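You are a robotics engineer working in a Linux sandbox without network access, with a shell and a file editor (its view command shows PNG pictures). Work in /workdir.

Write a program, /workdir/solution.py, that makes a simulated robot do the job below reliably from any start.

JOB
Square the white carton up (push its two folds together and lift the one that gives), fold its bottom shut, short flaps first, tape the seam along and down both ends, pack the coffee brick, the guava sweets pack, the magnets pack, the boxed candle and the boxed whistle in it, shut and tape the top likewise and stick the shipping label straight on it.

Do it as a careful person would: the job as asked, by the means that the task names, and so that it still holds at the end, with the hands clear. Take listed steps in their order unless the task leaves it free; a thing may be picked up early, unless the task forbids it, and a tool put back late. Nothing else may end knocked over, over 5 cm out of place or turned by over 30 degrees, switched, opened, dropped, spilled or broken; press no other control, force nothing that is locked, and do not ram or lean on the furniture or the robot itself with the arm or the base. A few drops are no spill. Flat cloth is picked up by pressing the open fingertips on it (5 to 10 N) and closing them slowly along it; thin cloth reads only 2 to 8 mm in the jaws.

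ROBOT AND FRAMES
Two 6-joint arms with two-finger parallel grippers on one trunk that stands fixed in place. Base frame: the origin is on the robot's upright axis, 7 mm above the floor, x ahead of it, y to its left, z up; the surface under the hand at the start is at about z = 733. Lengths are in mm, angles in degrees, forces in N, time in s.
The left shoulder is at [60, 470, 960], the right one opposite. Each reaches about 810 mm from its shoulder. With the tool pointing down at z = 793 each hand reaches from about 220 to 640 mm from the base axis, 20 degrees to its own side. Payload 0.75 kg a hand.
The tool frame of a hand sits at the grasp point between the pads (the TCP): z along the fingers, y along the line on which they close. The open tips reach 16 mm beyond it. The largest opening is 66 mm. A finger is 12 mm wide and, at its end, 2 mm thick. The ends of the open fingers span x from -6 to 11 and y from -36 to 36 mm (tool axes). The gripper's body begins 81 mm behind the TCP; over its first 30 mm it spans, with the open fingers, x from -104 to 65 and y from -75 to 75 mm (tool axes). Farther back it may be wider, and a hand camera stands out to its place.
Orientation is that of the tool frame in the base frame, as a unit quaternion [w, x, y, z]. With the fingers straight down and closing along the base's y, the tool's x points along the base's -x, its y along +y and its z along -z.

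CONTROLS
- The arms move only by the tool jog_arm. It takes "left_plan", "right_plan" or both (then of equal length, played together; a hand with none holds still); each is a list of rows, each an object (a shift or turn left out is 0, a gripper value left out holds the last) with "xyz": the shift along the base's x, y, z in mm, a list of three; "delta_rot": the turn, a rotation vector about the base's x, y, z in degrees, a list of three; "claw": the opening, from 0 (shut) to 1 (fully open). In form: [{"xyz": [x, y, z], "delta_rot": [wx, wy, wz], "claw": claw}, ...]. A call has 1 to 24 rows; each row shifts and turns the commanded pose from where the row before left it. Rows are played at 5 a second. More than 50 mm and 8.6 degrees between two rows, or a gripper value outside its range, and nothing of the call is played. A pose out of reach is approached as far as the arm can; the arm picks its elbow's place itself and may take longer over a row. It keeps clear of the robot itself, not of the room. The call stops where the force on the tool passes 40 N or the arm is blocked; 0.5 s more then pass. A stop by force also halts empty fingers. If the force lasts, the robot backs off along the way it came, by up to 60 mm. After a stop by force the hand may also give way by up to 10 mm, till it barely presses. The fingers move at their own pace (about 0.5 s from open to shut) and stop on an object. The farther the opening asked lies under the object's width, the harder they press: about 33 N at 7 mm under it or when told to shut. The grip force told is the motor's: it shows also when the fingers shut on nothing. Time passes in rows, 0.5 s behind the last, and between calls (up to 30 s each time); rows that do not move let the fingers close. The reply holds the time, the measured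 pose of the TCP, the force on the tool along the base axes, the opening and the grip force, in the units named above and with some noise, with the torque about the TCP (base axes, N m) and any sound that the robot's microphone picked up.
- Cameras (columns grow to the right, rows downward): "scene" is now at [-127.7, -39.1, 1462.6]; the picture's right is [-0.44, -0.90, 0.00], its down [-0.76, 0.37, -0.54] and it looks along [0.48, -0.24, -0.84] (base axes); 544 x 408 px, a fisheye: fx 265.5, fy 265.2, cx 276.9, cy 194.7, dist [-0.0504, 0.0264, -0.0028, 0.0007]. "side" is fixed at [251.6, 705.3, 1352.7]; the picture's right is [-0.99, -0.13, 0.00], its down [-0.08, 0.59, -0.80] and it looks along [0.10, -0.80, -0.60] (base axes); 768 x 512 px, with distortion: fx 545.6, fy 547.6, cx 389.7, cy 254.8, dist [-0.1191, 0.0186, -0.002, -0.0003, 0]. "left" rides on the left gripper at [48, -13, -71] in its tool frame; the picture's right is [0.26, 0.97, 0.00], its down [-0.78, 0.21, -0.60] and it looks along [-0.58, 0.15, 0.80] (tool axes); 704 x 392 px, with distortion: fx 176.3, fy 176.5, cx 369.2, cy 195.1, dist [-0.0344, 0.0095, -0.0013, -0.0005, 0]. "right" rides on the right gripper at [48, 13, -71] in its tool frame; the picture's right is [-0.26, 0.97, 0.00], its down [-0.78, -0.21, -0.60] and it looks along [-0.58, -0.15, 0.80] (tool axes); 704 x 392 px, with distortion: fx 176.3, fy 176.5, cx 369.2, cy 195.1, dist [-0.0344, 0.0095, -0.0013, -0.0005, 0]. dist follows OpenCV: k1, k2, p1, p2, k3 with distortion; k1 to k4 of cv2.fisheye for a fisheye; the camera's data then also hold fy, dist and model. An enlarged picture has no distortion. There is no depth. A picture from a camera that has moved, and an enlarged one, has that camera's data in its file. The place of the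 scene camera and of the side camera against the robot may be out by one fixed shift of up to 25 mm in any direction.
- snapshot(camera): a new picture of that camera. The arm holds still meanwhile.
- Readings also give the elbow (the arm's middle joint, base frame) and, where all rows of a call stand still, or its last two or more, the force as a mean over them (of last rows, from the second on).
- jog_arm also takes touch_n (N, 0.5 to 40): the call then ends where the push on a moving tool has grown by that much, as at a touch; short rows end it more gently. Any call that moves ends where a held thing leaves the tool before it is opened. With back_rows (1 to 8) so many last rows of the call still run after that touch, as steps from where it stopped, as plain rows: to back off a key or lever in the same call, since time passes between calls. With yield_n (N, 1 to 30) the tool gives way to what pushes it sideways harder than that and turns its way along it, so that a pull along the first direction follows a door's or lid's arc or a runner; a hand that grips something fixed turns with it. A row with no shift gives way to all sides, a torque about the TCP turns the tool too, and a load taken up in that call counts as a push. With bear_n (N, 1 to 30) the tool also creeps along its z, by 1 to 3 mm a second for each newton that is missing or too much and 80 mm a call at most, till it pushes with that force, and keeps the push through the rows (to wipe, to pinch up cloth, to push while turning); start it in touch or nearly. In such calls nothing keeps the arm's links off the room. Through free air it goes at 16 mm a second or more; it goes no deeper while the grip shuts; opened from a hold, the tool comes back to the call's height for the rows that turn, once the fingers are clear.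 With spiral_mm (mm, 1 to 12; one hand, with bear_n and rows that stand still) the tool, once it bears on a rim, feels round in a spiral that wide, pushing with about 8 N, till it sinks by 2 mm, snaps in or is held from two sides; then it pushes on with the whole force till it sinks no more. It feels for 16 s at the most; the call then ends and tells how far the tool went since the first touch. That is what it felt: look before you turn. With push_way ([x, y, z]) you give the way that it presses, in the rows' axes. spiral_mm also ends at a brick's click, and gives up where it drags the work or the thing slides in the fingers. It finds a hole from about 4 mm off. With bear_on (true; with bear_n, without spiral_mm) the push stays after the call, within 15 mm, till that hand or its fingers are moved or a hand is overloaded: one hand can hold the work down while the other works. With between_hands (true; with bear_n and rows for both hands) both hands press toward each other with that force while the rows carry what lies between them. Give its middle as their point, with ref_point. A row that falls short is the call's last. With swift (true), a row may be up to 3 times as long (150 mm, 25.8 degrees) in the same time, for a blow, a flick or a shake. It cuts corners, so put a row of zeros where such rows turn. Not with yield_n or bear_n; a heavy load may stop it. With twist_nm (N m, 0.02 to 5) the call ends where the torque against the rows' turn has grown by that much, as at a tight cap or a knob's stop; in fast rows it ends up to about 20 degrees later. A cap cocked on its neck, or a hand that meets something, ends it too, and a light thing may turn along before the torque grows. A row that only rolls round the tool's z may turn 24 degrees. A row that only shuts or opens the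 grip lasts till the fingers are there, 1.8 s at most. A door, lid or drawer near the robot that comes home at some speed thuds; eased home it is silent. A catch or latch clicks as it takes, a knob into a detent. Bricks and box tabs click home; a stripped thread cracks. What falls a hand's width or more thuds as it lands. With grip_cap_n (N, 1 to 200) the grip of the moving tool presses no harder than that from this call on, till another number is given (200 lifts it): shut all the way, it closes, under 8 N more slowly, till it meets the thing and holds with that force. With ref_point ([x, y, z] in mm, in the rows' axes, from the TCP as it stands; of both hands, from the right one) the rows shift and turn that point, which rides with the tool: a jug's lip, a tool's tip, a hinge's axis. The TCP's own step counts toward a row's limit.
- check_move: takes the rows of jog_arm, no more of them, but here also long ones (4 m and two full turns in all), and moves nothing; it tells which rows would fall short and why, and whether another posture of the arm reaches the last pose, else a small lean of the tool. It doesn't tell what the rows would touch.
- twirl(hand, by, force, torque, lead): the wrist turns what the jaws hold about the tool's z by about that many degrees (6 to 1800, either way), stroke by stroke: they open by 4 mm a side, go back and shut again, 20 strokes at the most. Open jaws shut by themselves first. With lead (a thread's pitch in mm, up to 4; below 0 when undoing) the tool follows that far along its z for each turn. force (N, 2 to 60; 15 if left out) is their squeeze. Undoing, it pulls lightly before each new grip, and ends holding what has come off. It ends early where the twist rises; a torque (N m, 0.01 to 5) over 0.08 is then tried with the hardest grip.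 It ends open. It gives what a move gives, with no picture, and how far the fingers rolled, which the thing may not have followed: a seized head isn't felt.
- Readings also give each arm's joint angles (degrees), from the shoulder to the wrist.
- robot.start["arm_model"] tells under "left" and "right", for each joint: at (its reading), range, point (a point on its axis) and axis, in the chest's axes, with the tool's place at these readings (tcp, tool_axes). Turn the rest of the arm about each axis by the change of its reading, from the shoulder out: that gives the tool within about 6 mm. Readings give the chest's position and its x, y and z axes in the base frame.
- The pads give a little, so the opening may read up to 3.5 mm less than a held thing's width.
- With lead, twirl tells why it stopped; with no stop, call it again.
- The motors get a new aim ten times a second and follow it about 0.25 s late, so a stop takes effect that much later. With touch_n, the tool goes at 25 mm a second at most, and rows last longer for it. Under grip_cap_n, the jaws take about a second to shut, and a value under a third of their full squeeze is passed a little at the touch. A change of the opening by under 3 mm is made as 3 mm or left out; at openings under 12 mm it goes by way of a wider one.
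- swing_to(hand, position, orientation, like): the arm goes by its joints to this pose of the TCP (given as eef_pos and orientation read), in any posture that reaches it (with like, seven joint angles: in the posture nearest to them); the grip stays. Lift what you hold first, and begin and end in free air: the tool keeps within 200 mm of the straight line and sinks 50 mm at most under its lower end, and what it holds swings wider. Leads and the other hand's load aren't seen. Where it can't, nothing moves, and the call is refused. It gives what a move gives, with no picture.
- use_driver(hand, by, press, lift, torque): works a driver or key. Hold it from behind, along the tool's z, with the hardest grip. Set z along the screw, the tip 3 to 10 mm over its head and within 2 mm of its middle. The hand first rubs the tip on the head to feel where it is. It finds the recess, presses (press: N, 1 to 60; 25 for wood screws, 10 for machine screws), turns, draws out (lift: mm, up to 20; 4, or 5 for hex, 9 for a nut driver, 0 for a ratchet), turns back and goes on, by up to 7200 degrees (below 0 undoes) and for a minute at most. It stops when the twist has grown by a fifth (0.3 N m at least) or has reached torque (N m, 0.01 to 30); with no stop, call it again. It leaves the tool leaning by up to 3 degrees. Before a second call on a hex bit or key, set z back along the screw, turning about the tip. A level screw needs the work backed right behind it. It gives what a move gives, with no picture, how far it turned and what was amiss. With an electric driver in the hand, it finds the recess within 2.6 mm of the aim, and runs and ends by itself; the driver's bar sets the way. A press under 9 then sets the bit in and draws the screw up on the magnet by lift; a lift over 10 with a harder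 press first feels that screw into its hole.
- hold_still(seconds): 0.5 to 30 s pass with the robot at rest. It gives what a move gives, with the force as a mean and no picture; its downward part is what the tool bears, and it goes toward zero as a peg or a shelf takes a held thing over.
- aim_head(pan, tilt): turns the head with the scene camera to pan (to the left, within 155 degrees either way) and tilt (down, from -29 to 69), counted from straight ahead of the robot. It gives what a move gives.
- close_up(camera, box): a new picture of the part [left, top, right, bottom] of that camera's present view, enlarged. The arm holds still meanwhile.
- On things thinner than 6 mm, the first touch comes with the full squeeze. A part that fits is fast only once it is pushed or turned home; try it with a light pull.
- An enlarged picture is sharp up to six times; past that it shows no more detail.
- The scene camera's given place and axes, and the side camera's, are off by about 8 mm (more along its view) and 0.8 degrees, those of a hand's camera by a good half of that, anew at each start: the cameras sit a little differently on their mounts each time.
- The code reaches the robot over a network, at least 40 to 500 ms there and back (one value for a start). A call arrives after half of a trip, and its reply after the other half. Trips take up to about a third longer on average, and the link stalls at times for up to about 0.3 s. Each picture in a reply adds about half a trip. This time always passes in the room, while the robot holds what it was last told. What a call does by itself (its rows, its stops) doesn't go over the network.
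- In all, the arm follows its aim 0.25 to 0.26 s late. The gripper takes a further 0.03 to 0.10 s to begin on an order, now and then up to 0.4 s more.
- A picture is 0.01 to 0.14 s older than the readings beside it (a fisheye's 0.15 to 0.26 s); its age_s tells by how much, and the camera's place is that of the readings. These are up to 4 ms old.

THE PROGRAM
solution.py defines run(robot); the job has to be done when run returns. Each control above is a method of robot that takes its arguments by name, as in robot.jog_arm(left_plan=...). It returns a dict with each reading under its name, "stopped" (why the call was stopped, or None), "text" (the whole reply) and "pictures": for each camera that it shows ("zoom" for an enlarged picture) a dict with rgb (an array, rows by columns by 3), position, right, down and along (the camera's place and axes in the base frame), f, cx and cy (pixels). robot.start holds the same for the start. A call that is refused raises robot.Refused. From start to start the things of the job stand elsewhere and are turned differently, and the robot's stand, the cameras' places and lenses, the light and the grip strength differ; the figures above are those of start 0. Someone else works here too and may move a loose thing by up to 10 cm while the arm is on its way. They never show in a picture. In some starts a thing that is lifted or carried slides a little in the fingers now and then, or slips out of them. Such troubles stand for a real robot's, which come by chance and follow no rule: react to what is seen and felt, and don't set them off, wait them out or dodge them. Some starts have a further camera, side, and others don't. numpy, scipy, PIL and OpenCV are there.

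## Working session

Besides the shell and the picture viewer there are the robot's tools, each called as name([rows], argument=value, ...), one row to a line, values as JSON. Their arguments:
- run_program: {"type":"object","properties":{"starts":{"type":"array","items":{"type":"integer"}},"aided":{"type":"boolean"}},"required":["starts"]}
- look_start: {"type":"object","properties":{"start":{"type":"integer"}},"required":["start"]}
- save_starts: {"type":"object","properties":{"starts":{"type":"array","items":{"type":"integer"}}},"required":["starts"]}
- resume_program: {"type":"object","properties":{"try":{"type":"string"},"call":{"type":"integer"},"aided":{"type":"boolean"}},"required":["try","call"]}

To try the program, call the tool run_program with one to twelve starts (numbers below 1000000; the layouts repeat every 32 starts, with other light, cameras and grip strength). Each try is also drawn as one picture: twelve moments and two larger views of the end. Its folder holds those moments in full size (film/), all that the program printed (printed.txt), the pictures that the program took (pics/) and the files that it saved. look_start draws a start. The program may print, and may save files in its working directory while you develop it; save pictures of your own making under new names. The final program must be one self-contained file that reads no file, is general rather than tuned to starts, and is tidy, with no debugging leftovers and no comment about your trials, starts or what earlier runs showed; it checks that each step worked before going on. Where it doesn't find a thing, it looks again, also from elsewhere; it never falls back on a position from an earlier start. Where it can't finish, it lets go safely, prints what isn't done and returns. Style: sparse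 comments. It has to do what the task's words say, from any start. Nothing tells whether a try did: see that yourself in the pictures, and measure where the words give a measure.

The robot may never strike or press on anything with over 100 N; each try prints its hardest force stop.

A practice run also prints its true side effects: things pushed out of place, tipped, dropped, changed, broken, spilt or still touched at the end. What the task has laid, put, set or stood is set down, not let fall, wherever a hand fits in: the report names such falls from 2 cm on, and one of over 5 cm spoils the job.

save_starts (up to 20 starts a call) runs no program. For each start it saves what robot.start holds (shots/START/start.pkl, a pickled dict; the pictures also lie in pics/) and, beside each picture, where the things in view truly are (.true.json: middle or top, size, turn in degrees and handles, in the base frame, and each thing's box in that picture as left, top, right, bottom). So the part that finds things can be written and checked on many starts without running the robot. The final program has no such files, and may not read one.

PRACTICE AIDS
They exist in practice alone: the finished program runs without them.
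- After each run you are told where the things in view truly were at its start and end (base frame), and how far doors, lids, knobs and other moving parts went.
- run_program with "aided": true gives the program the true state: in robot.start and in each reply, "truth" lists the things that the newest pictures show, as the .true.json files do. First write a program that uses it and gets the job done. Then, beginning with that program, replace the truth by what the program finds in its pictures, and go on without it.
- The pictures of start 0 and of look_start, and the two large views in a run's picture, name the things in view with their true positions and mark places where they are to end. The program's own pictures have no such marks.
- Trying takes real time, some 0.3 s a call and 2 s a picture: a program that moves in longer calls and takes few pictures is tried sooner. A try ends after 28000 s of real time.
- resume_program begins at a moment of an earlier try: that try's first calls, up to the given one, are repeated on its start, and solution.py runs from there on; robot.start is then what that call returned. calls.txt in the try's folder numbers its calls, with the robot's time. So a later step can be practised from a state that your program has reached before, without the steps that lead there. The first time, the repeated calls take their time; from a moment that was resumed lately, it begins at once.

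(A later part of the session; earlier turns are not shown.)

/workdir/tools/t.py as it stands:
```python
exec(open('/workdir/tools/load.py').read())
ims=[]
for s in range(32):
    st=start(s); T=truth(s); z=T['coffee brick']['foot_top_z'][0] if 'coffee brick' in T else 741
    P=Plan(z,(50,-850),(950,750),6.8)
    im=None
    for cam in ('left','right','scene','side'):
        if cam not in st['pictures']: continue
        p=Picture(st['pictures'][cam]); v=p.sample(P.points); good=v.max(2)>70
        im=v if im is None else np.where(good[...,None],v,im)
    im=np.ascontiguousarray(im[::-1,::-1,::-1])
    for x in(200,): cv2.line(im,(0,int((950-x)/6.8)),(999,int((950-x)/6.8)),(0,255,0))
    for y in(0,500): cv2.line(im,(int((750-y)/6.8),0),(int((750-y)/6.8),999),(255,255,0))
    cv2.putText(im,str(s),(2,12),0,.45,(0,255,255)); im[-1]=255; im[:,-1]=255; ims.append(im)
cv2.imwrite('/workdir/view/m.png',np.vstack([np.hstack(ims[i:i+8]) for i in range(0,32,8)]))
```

View /workdir/view/m.png

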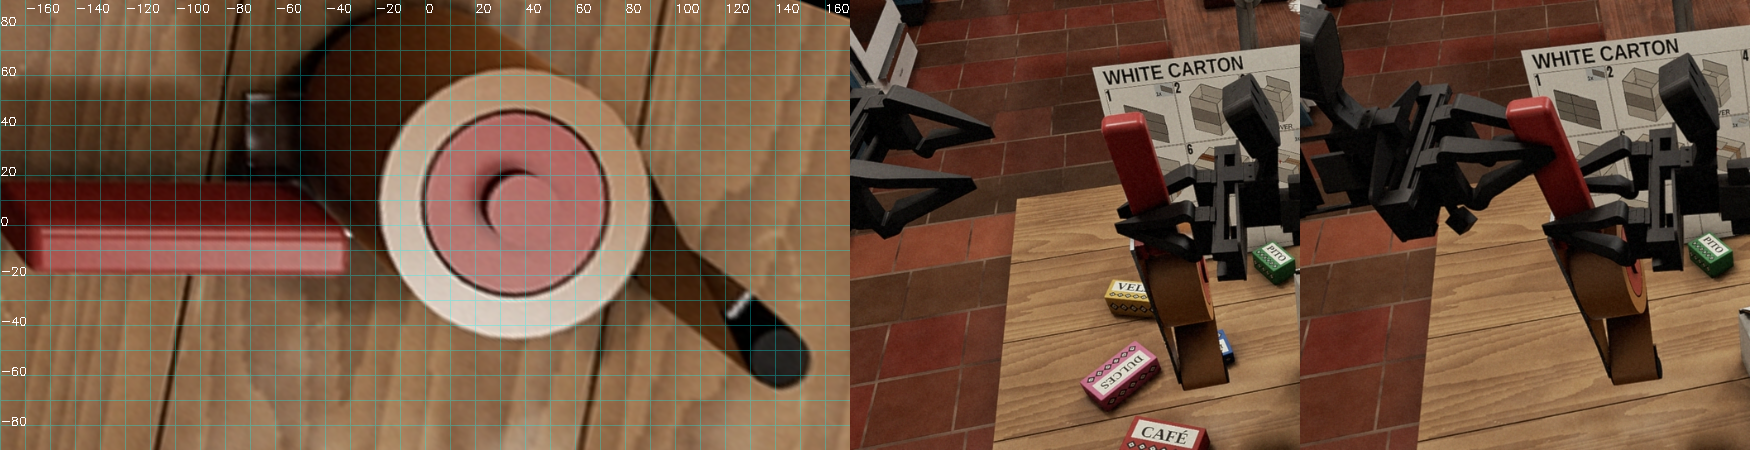

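```bash
cd /workdir && ls && wc -l src/* exp/* tools/* && cat src/f_fit.py src/g_sight.py && cat /tmp/t.py
```

```text
exp
pics
runs
shots
solution.py
src
start0
tools
view
   121 src/a_geometry.py
   269 src/b_arm.py
    82 src/c_camera.py
   148 src/d_calib.py
   204 src/e_room.py
   145 src/f_fit.py
    71 src/g_sight.py
    50 src/l_places.py
    49 src/m_job.py
   106 src/n_square.py
   138 src/o_carry.py
    92 src/p_flaps.py
   161 src/r_tape.py
   163 src/s_pack.py
    74 src/t_label.py
    27 src/u_main.py
    43 exp/e1.py
    27 exp/e10.py
    12 exp/e11.py
    22 exp/e12.py
     9 exp/e13.py
    17 exp/e14.py
    12 exp/e15.py
    24 exp/e16.py
    12 exp/e17.py
    10 exp/e18.py
    27 exp/e19.py
    20 exp/e2.py
    11 exp/e20.py
    16 exp/e21.py
    13 exp/e22.py
     8 exp/e23.py
    16 exp/e24.py
     4 exp/e25.py
    13 exp/e26.py
    17 exp/e27.py
    15 exp/e28.py
    26 exp/e29.py
    26 exp/e29full.py
    23 exp/e3.py
     3 exp/e30.py
    13 exp/e31.py
    11 exp/e32.py
    19 exp/e33.py
    15 exp/e34.py
     7 exp/e35.py
     7 exp/e36.py
     6 exp/e37.py
    13 exp/e38.py
    16 exp/e39.py
    41 exp/e4.py
    19 exp/e5.py
    34 exp/e6.py
    18 exp/e7.py
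    21 exp/e8.py
    28 exp/e9.py
   131 exp/harness.py
    76 exp/lib0.py
   133 exp/lib1.py
    33 tools/an1.py
     7 tools/an10.py
    10 tools/an2.py
    22 tools/an3.py
    33 tools/an4.py
    72 tools/an5.py
    61 tools/an6.py
    27 tools/an7.py
     6 tools/an8.py
    17 tools/an9.py
     8 tools/build.py
     2 tools/d.sh
    30 tools/dry.py
    18 tools/fmap.py
    11 tools/kp.py
     4 tools/last.sh
    17 tools/layouts.py
    51 tools/load.py
    17 tools/mont.py
     5 tools/multi.sh
     4 tools/sub.py
    15 tools/t.py
    14 tools/t2.py
     7 tools/truth.py
    19 tools/vis.py
    25 tools/wmap.py
  3469 total
# ---------------------------------------------------------------- fitting shapes to pictures

WOOD = vec(1.32, 1, 0.73)
HUES = {"red": (0, 11, 0.3), "pink": (328, 15, 0.3), "blue": (212, 25, 0.3), "green": (135, 40, 0.3), "yellow": (46, 8, 0.5),
        "wood": (28, 9, 0.2), "tape": (25, 9, 0.68)}


def ramp(value, width):
    return np.clip(0.5 + value / width, 0, 1)


def likeness(rgb, colour):
    """From 0 to 1, for colours balanced so that the table's wood is WOOD."""
    h, s, v = np.moveaxis(cv2.cvtColor(np.float32(rgb), cv2.COLOR_RGB2HSV), -1, 0)
    if colour in HUES:
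        hue, within, least = HUES[colour]
        return ramp(within - np.abs(wrap(h - hue)), 5) * ramp(s - least, 0.12) * ramp(v - 0.14, 0.08)
    return {"grey": ramp(0.3 - s, 0.2) * ramp(v - 0.4, 0.3), "white": ramp(0.2 - s, 0.15) * ramp(v - 1, 0.4),
            "black": ramp(0.75 - v - 0.7 * s, 0.25)}[colour]


class Solid:
    """A prism over a convex outline, with its edges cut into short pieces."""

    def __init__(self, outline, low, high, colour, piece=16.0):
        outline = np.float32(outline)
        outline = np.c_[cv2.convexHull(outline)[:, 0], np.zeros(len(cv2.convexHull(outline)))]
        following = np.roll(outline, -1, 0)
        outward = np.cross(following - outline, Z)
        outward /= norm(outward, axis=1)[:, None]
        self.colour = colour
        self.normals, self.levels = np.r_[outward, [Z, -Z]], np.r_[(outward * outline).sum(1), high, -low]
        edges = [(a + z * Z, b + z * Z) for z in (low, high) for a, b in zip(outline, following)]
        edges += [(a + low * Z, a + high * Z) for a in outline]
        cuts = [np.linspace(a, b, int(np.ceil(norm(b - a) / piece)) + 1) for a, b in edges if norm(b - a) > 5]
        self.pieces = np.concatenate([np.stack([c[:-1], c[1:]], 1) for c in cuts])

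    def hit(self, T, eye, rays):
        """How far along each ray it is met, and on which face."""
        slopes = rays @ (T[:3, :3] @ self.normals.T) + 1e-9
        t = (self.levels - self.normals @ apply(inv(T), eye)) / slopes
        entering = np.where(slopes < 0, t, -np.inf)
        first = entering.max(-1)
        return np.where((first > 0) & (first <= np.where(slopes > 0, t, np.inf).min(-1)), first, 9.0), entering.argmax(-1)


def block(size, colour, middle=(0, 0, 0), piece=16.0):
    corners = box_corners(size) + middle
    return Solid(corners[::2, :2], corners[0, 2], corners[1, 2], colour, piece)


def circle(x, y, radius, corners=24):
    return [(x + radius * cos(a), y + radius * sin(a)) for a in np.arange(corners) * 360 / corners]


def edge_evidence(picture, solids, poses, reach):
    """The pieces of edge in view (solid, place on it, normal in the picture), and how well each shows at each offset."""
    owner = np.concatenate([[k] * len(s.pieces) for k, s in enumerate(solids)])
    local = np.concatenate([s.pieces for s in solids])
    ends = np.concatenate([apply(T, s.pieces) for s, T in zip(solids, poses)])
    rays = ends.mean(1) - picture.eye
    uv = picture.project(ends)
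    keep = (norm(uv[:, 1] - uv[:, 0], axis=1) > 3) & np.all((uv > 4) & (uv < vec(*picture.rgb.shape[1::-1]) - 5), (1, 2))
    keep &= ~picture.hidden(ends.mean(1))
    for s, T in zip(solids, poses):
        keep[keep] = s.hit(T, picture.eye, rays[keep])[0] > 1 - 1.5 / norm(rays[keep], axis=1)
    owner, local, ends, rays, uv = [a[keep] for a in (owner, local, ends, rays, uv)]
    across = np.cross(ends[:, 1] - ends[:, 0], rays)
    across *= 0.8 / norm(across, axis=1)[:, None]
    depth, face = np.swapaxes([s.hit(T, picture.eye, np.stack([rays - across, rays + across])) for s, T in zip(solids, poses)], 0, 1)
    front = depth.argmin(0)
    faces = np.concatenate([s.normals @ T[:3, :3].T for s, T in zip(solids, poses)])
    facing = faces[np.cumsum([0] + [len(s.normals) for s in solids])[front] + np.take_along_axis(face, front[None], 0)[0].astype(int)]
    depth = depth.min(0)
    colours = np.where(depth < 9, np.array([s.colour for s in solids])[front], "")
    keep = (colours[0] != colours[1]) | ((facing[0] * facing[1]).sum(1) < 0.85) | (np.abs(depth[0] - depth[1]) > 0.005)
    if not keep.any():
        return None
    normal = (uv[:, 1] - uv[:, 0])[:, ::-1] * [1, -1]
    normal *= (np.sign((normal * (picture.project(ends[:, 0] + across) - uv[:, 0])).sum(1)) / norm(normal, axis=1))[:, None]
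    along = np.linspace(uv[keep, 0], uv[keep, 1], 7)[1:-1, :, None] + normal[keep, None] * np.arange(-reach - 5, reach + 6)[:, None]
    strips = np.mean([cv2.remap(picture.balanced, np.float32(a), None, cv2.INTER_LINEAR, borderMode=cv2.BORDER_REPLICATE) for a in along], 0)
    light = np.log(strips + 0.15)
    contrast = norm(light[:, 6:-4] - light[:, 4:-6], axis=2)
    evidence = contrast / (contrast + 0.25)
    for colour in set(colours.ravel()) - {""}:
        sums = np.cumsum(likeness(strips, colour), 1)
        rise = (sums[:, 9:-1] - sums[:, 5:-5] - sums[:, 4:-6] + sums[:, :-10]) / 4
        evidence += 0.7 * np.maximum(rise * (1.0 * (colours[1, keep] == colour) - (colours[0, keep] == colour))[:, None], -0.2)
    return owner[keep], local[keep].mean(1), normal[keep], np.float32(evidence)


def fit(pictures, solids, model, spread, start=None):
    """The values, near 0 by their spread, for which model() poses the solids as the pictures show them.

    Returns them with the number of pieces of edge that bear them out, and the number in view."""
    random = np.random.default_rng(0)
    spread = vec(*spread)
    x, found = np.zeros(len(spread)) if start is None else start / spread, np.zeros(0)
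    for width, reach, smooth in ((1, 60, 2.5), (0.4, 24, 1.5), (0.12, 8, 0.7)):
        poses = np.array([model(spread * (x + d)) for d in np.r_[[0 * x], 0.01 * np.eye(len(x))]])
        slopes, rows = [], []
        for picture in pictures:
            seen = edge_evidence(picture, solids, poses[0], reach)
            if seen:
                owner, local, normal, evidence = seen
                uv = picture.project((poses[:, owner, :3, :3] @ local[..., None])[..., 0] + poses[:, owner, :3, 3])
                slopes.append(((uv[1:] - uv[0]) * normal).sum(2) / 0.01)
                rows.append(evidence)
        if not rows:
            return spread * x, 0, 0
        slopes, rows = np.hstack(slopes), np.vstack(rows)

        def read(rows, steps):
            columns = np.float32(steps @ slopes + reach)
            return cv2.remap(rows, columns, 0 * columns + np.arange(len(rows), dtype=np.float32), cv2.INTER_LINEAR)

        best, steps = 0 * x, width * random.normal(size=(1500, len(x)))
        for k in range(9):
            scores = read(cv2.GaussianBlur(rows, (31, 1), smooth * max(2 - k / 3, 1)), steps).sum(1) - 0.5 * ((x + steps) ** 2).sum(1)
            elite = steps[np.argsort(-scores)[:40]]
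            best, (a, b, c) = elite[0], elite[random.integers(40, size=(3, 400))]
            steps = np.r_[elite, [0 * x], a + (0.6 * (b - c) + 0.03 * width * random.normal(size=a.shape)) * (random.random(a.shape) < 0.8)]
        x, found = x + best, read(cv2.dilate(rows, np.ones((1, 3))), best[None])[0]
    return spread * x, int((found > 0.55).sum()), len(found)


def candidates(pictures, z, colour, outlines, turns, count=3):
    """The poses on a level at which a flat pattern best covers a colour, and little around it does."""
    plan, half = Plan(z, cell=4.0), int(max(norm(outline, axis=1).max() for outline in outlines) / 4) + 6
    sights = [picture.sample(plan.points, np.dstack([likeness(picture.balanced, colour), np.ones(picture.rgb.shape[:2], np.float32)]))
              * ~picture.hidden(plan.points)[..., None] for picture in pictures]
    shown, seen = np.moveaxis(np.sum(sights, 0), 2, 0)
    signs, scores = np.float32((shown - 0.3 * seen) / np.maximum(seen, 1)), []
    for turn in turns:
        pattern = np.zeros((2 * half + 1,) * 2, np.float32)
        for outline in outlines:
            cv2.fillConvexPoly(pattern, cv2.convexHull(np.int32(np.round(outline @ rz(turn)[:2, :2].T / 4 + half)[:, ::-1].copy())), 1)
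        scores.append(cv2.filter2D(signs, -1, (1.7 * pattern - 0.7 * cv2.dilate(pattern, np.ones((9, 9)))) / pattern.sum()))
    score, best, found = np.max(scores, 0), np.argmax(scores, 0), []
    for _ in range(count):
        cell = np.unravel_index(score.argmax(), score.shape)
        found.append((score[cell], pose(plan.points[cell], rz(turns[best[cell]]))))
        cv2.circle(score, cell[::-1], half // 2 + 4, -1, -1)
    return found
# ---------------------------------------------------------------- finding the things

THINGS = {"coffee brick": ((100, 55, 36), "red"), "guava sweets pack": ((100, 50, 30), "pink"), "boxed candle": ((85, 40, 38), "yellow"),
          "boxed whistle": ((60, 45, 34), "green"), "magnets pack": ((70, 50, 24), "blue")}
GUN_SOLIDS = [block((127, 20.5, 31), "red", (-88, -17, 29), 11), Solid(circle(36, 8, 54.5), 5, 54, "tape"),
              Solid(circle(36, 8, 37.5), 53, 54.3, "red"), Solid(circle(141, -52, 12, 10), 54, 58, "black"),
              Solid(circle(141, -52, 12.5, 10) + [(75, -25), (80, 0)], 5, 53, "tape")]
LABEL_SOLIDS = [block((114, 76, 0.4), "white", piece=12)]
CARTON_SOLIDS = [block(size, "grey", piece=28) for _, size in carton_boxes(np.eye(4))]


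def rectangle(size, middle=(0, 0)):
    return box_corners([*size[:2], 0])[::2, :2] + middle


def fit_pose(pictures, solids, T, spread, pivot=np.eye(4)):
    """The pose near T of a rigid thing; the spread is that of shifts and turns along the axes of its pivot."""
    def model(x):
        return [T @ pivot @ nudged(np.eye(4), x) @ inv(pivot)] * len(solids)
    x, found, seen = fit(pictures, solids, model, spread)
    return model(x)[0], found, seen


def on_table(shift, turn):
    return shift, shift, 0.7, 0.2, 0.2, turn


def best_fit(fits):
    return max(fits, key=lambda f: f[-2] - 0.45 * f[-1])


def sure(found, seen, least=12):
    return found >= max(least, 0.6 * seen)


def fit_carton(pictures, C, skew, upper, lower, shift=14, turn=4, bend=5):
    """Pose, skew and upper folds of the carton on the table near these."""
    lying = abs(C[2, 2]) < 0.5

    def state(x):
        T = C @ ground_frame(np.eye(4), skew) @ inv(ground_frame(np.eye(4), skew + x[4])) if lying else C
        return nudged(T, vec(*x[:3], 0, 0, x[3])), skew + x[4], upper + x[5:]

    def model(x):
        T, skew, upper = state(x)
        return [T for T, _ in carton_boxes(T, upper, lower, skew)]

    loose = np.where((upper > 15) & (upper < 87), bend, 1.0) if skew < 80 else [0.1] * 4
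    x, found, seen = fit(pictures, CARTON_SOLIDS, model, [shift, shift, 1, turn, 0.1 if skew > 85 else bend if lying else 1.5, *loose])
    return *state(x), found, seen


def find_flat_carton(pictures, table):
    guesses = candidates(pictures, table + 10, "white", [rectangle((414, 270))], range(45, 136, 5), 1)
    return best_fit(fit_carton(pictures, pose([*T[:2, 3], table + 7], T[:3, :3] @ rx(-90)), FLAT, np.zeros(4), np.zeros(4)) for _, T in guesses)


def find_gun(pictures, table):
    guesses = candidates(pictures, table + 48, "red", [rectangle((128, 28), (-88, -17)), np.array(circle(36, 8, 37))], range(0, 360, 10))
    return best_fit(fit_pose(pictures, GUN_SOLIDS, shifted(T, -48 * Z), on_table(8, 5)) for _, T in guesses)


def find_label(pictures, table):
    guesses = candidates(pictures, table + 50, "black", [rectangle((150, 26), (0, y)) for y in (-54, 54)], range(-60, 61, 10), 4)
    return best_fit(fit_pose(pictures, LABEL_SOLIDS, T @ pose([-20, 0, 25]), on_table(14, 10)) for _, T in guesses)


def find_thing(pictures, table, size, colour):
    guesses = candidates(pictures, table + size[2] / 2, colour, [rectangle(size + 14)], range(0, 180, 15), 2)
    return best_fit(fit_pose(pictures, [block(size, colour, piece=12)], T @ pose(R=rz(turn)), on_table(7, 14))
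                    for _, T in guesses for turn in (0, -35, 35, 90))
exec(open('/workdir/tools/vis.py').read())
ims=[]
for r in('008_start25','011_start12','040_start16','047_start1','047_start22','047_start4'):
    (sc,table),_=kept(r+'/kp_*scenes*')[0]; T={**truth(int(r.split('start')[1])),**_}; w=woodof(sc); sc=[prep(p,w) for p in sc]; t0=time.time(); S=[]
    C,sk,up,f,n=find_flat_carton(sc,table); print(r,'carton',d2(ground_frame(C,sk),T['white carton'],90),f,n,end=' '); S.append((CARTON_SOLIDS,[b[0] for b in carton_boxes(C,skew=sk)]))
    G,f,n=find_gun(sc,table); print('gun',d2(G,T['red tape gun'],0,360) if 'red tape gun' in T else '',f,n,end=' '); S.append((GUN_SOLIDS,[G]*5))
    G,f,n=find_label(sc,table); print('label',d2(G,T['shipping label'],90,360),f,n); S.append((LABEL_SOLIDS,[G]))
    for k,(size,col) in THINGS.items():
        G,f,n=find_thing(sc,table,vec(*size),col); print('  ',col,d2(G,T[k]),f,n,end=''); S.append(([block(size,col,piece=12)],[G]))
    print(' %.1fs'%(time.time()-t0))
    if r[:3]=='011': ims+=[overlay(p,S) for p in sc]
sheet(ims,3)
```

```bash
cd /workdir && cat src/a_geometry.py
```

```text
"""Square up, tape, pack, close and label a carton with two soft arms. Units: mm, degrees, N."""
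import itertools
from functools import partial

import cv2
import numpy as np
from scipy.ndimage import map_coordinates
from scipy.optimize import least_squares
from scipy.spatial.transform import Rotation

# ---------------------------------------------------------------- geometry

X, Y, Z = np.eye(3)
DOWN = np.diag([-1.0, 1.0, -1.0])
norm = np.linalg.norm


class Failed(Exception):
    pass


def vec(*values):
    return np.array(values, float)


def unit(v):
    return np.asarray(v, float) / norm(v)


def sin(a):
    return np.sin(np.radians(a))


def cos(a):
    return np.cos(np.radians(a))


def atan2(y, x):
    return np.degrees(np.arctan2(y, x))


def acos(c):
    return np.degrees(np.arccos(np.clip(c, -1, 1)))


def wrap(a, period=360):
    return (a + period / 2) % period - period / 2


def turning(i, j, a):
    """Turns axis i toward axis j, by one angle or by each of an array."""
    R = np.zeros(np.shape(a) + (3, 3))
    R[..., i, i] = R[..., j, j] = cos(a)
    R[..., j, i] = sin(a)
    R[..., i, j] = -R[..., j, i]
    R[..., 3 - i - j, 3 - i - j] = 1
    return R


rx, ry, rz = partial(turning, 1, 2), partial(turning, 2, 0), partial(turning, 0, 1)


def rot(w):
    return cv2.Rodrigues(np.radians(np.asarray(w, float)))[0]


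def rotvec(R):
    return np.degrees(cv2.Rodrigues(np.ascontiguousarray(R))[0][:, 0])


def pose(p=(0, 0, 0), R=None):
    T = np.eye(4)
    T[:3, 3] = p
    if R is not None:
        T[:3, :3] = R
    return T


def inv(T):
    return pose(-T[:3, :3].T @ T[:3, 3], T[:3, :3].T)


def apply(T, points):
    return np.asarray(points, float) @ T[:3, :3].T + T[:3, 3]


def shifted(T, d):
    return pose(T[:3, 3] + d, T[:3, :3])


def nudged(T, x):
    return pose(T[:3, 3] + x[:3], rot(x[3:6]) @ T[:3, :3])


def offset(A, B):
    """The shift and turn that nudge pose A to pose B."""
    return np.r_[B[:3, 3] - A[:3, 3], rotvec(B[:3, :3] @ A[:3, :3].T)]


def axes(z, y):
    z = unit(z)
    x = unit(np.cross(y, z))
    return np.stack([x, np.cross(z, x), z], 1)


def heading(v):
    return atan2(v[1], v[0])


def between(A, B, step=25.0, turn=5.0):
    d = offset(A, B)
    n = int(max(norm(d[:3]) / step, norm(d[3:]) / turn)) + 1
    return [nudged(A, d * (i + 1) / n) for i in range(n)]


def through(poses, step=25.0, turn=5.0):
    return [T for A, B in zip(poses, poses[1:]) for T in between(A, B, step, turn)]


def box_corners(size):
    return np.array(list(itertools.product((-0.5, 0.5), repeat=3))) * size
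```

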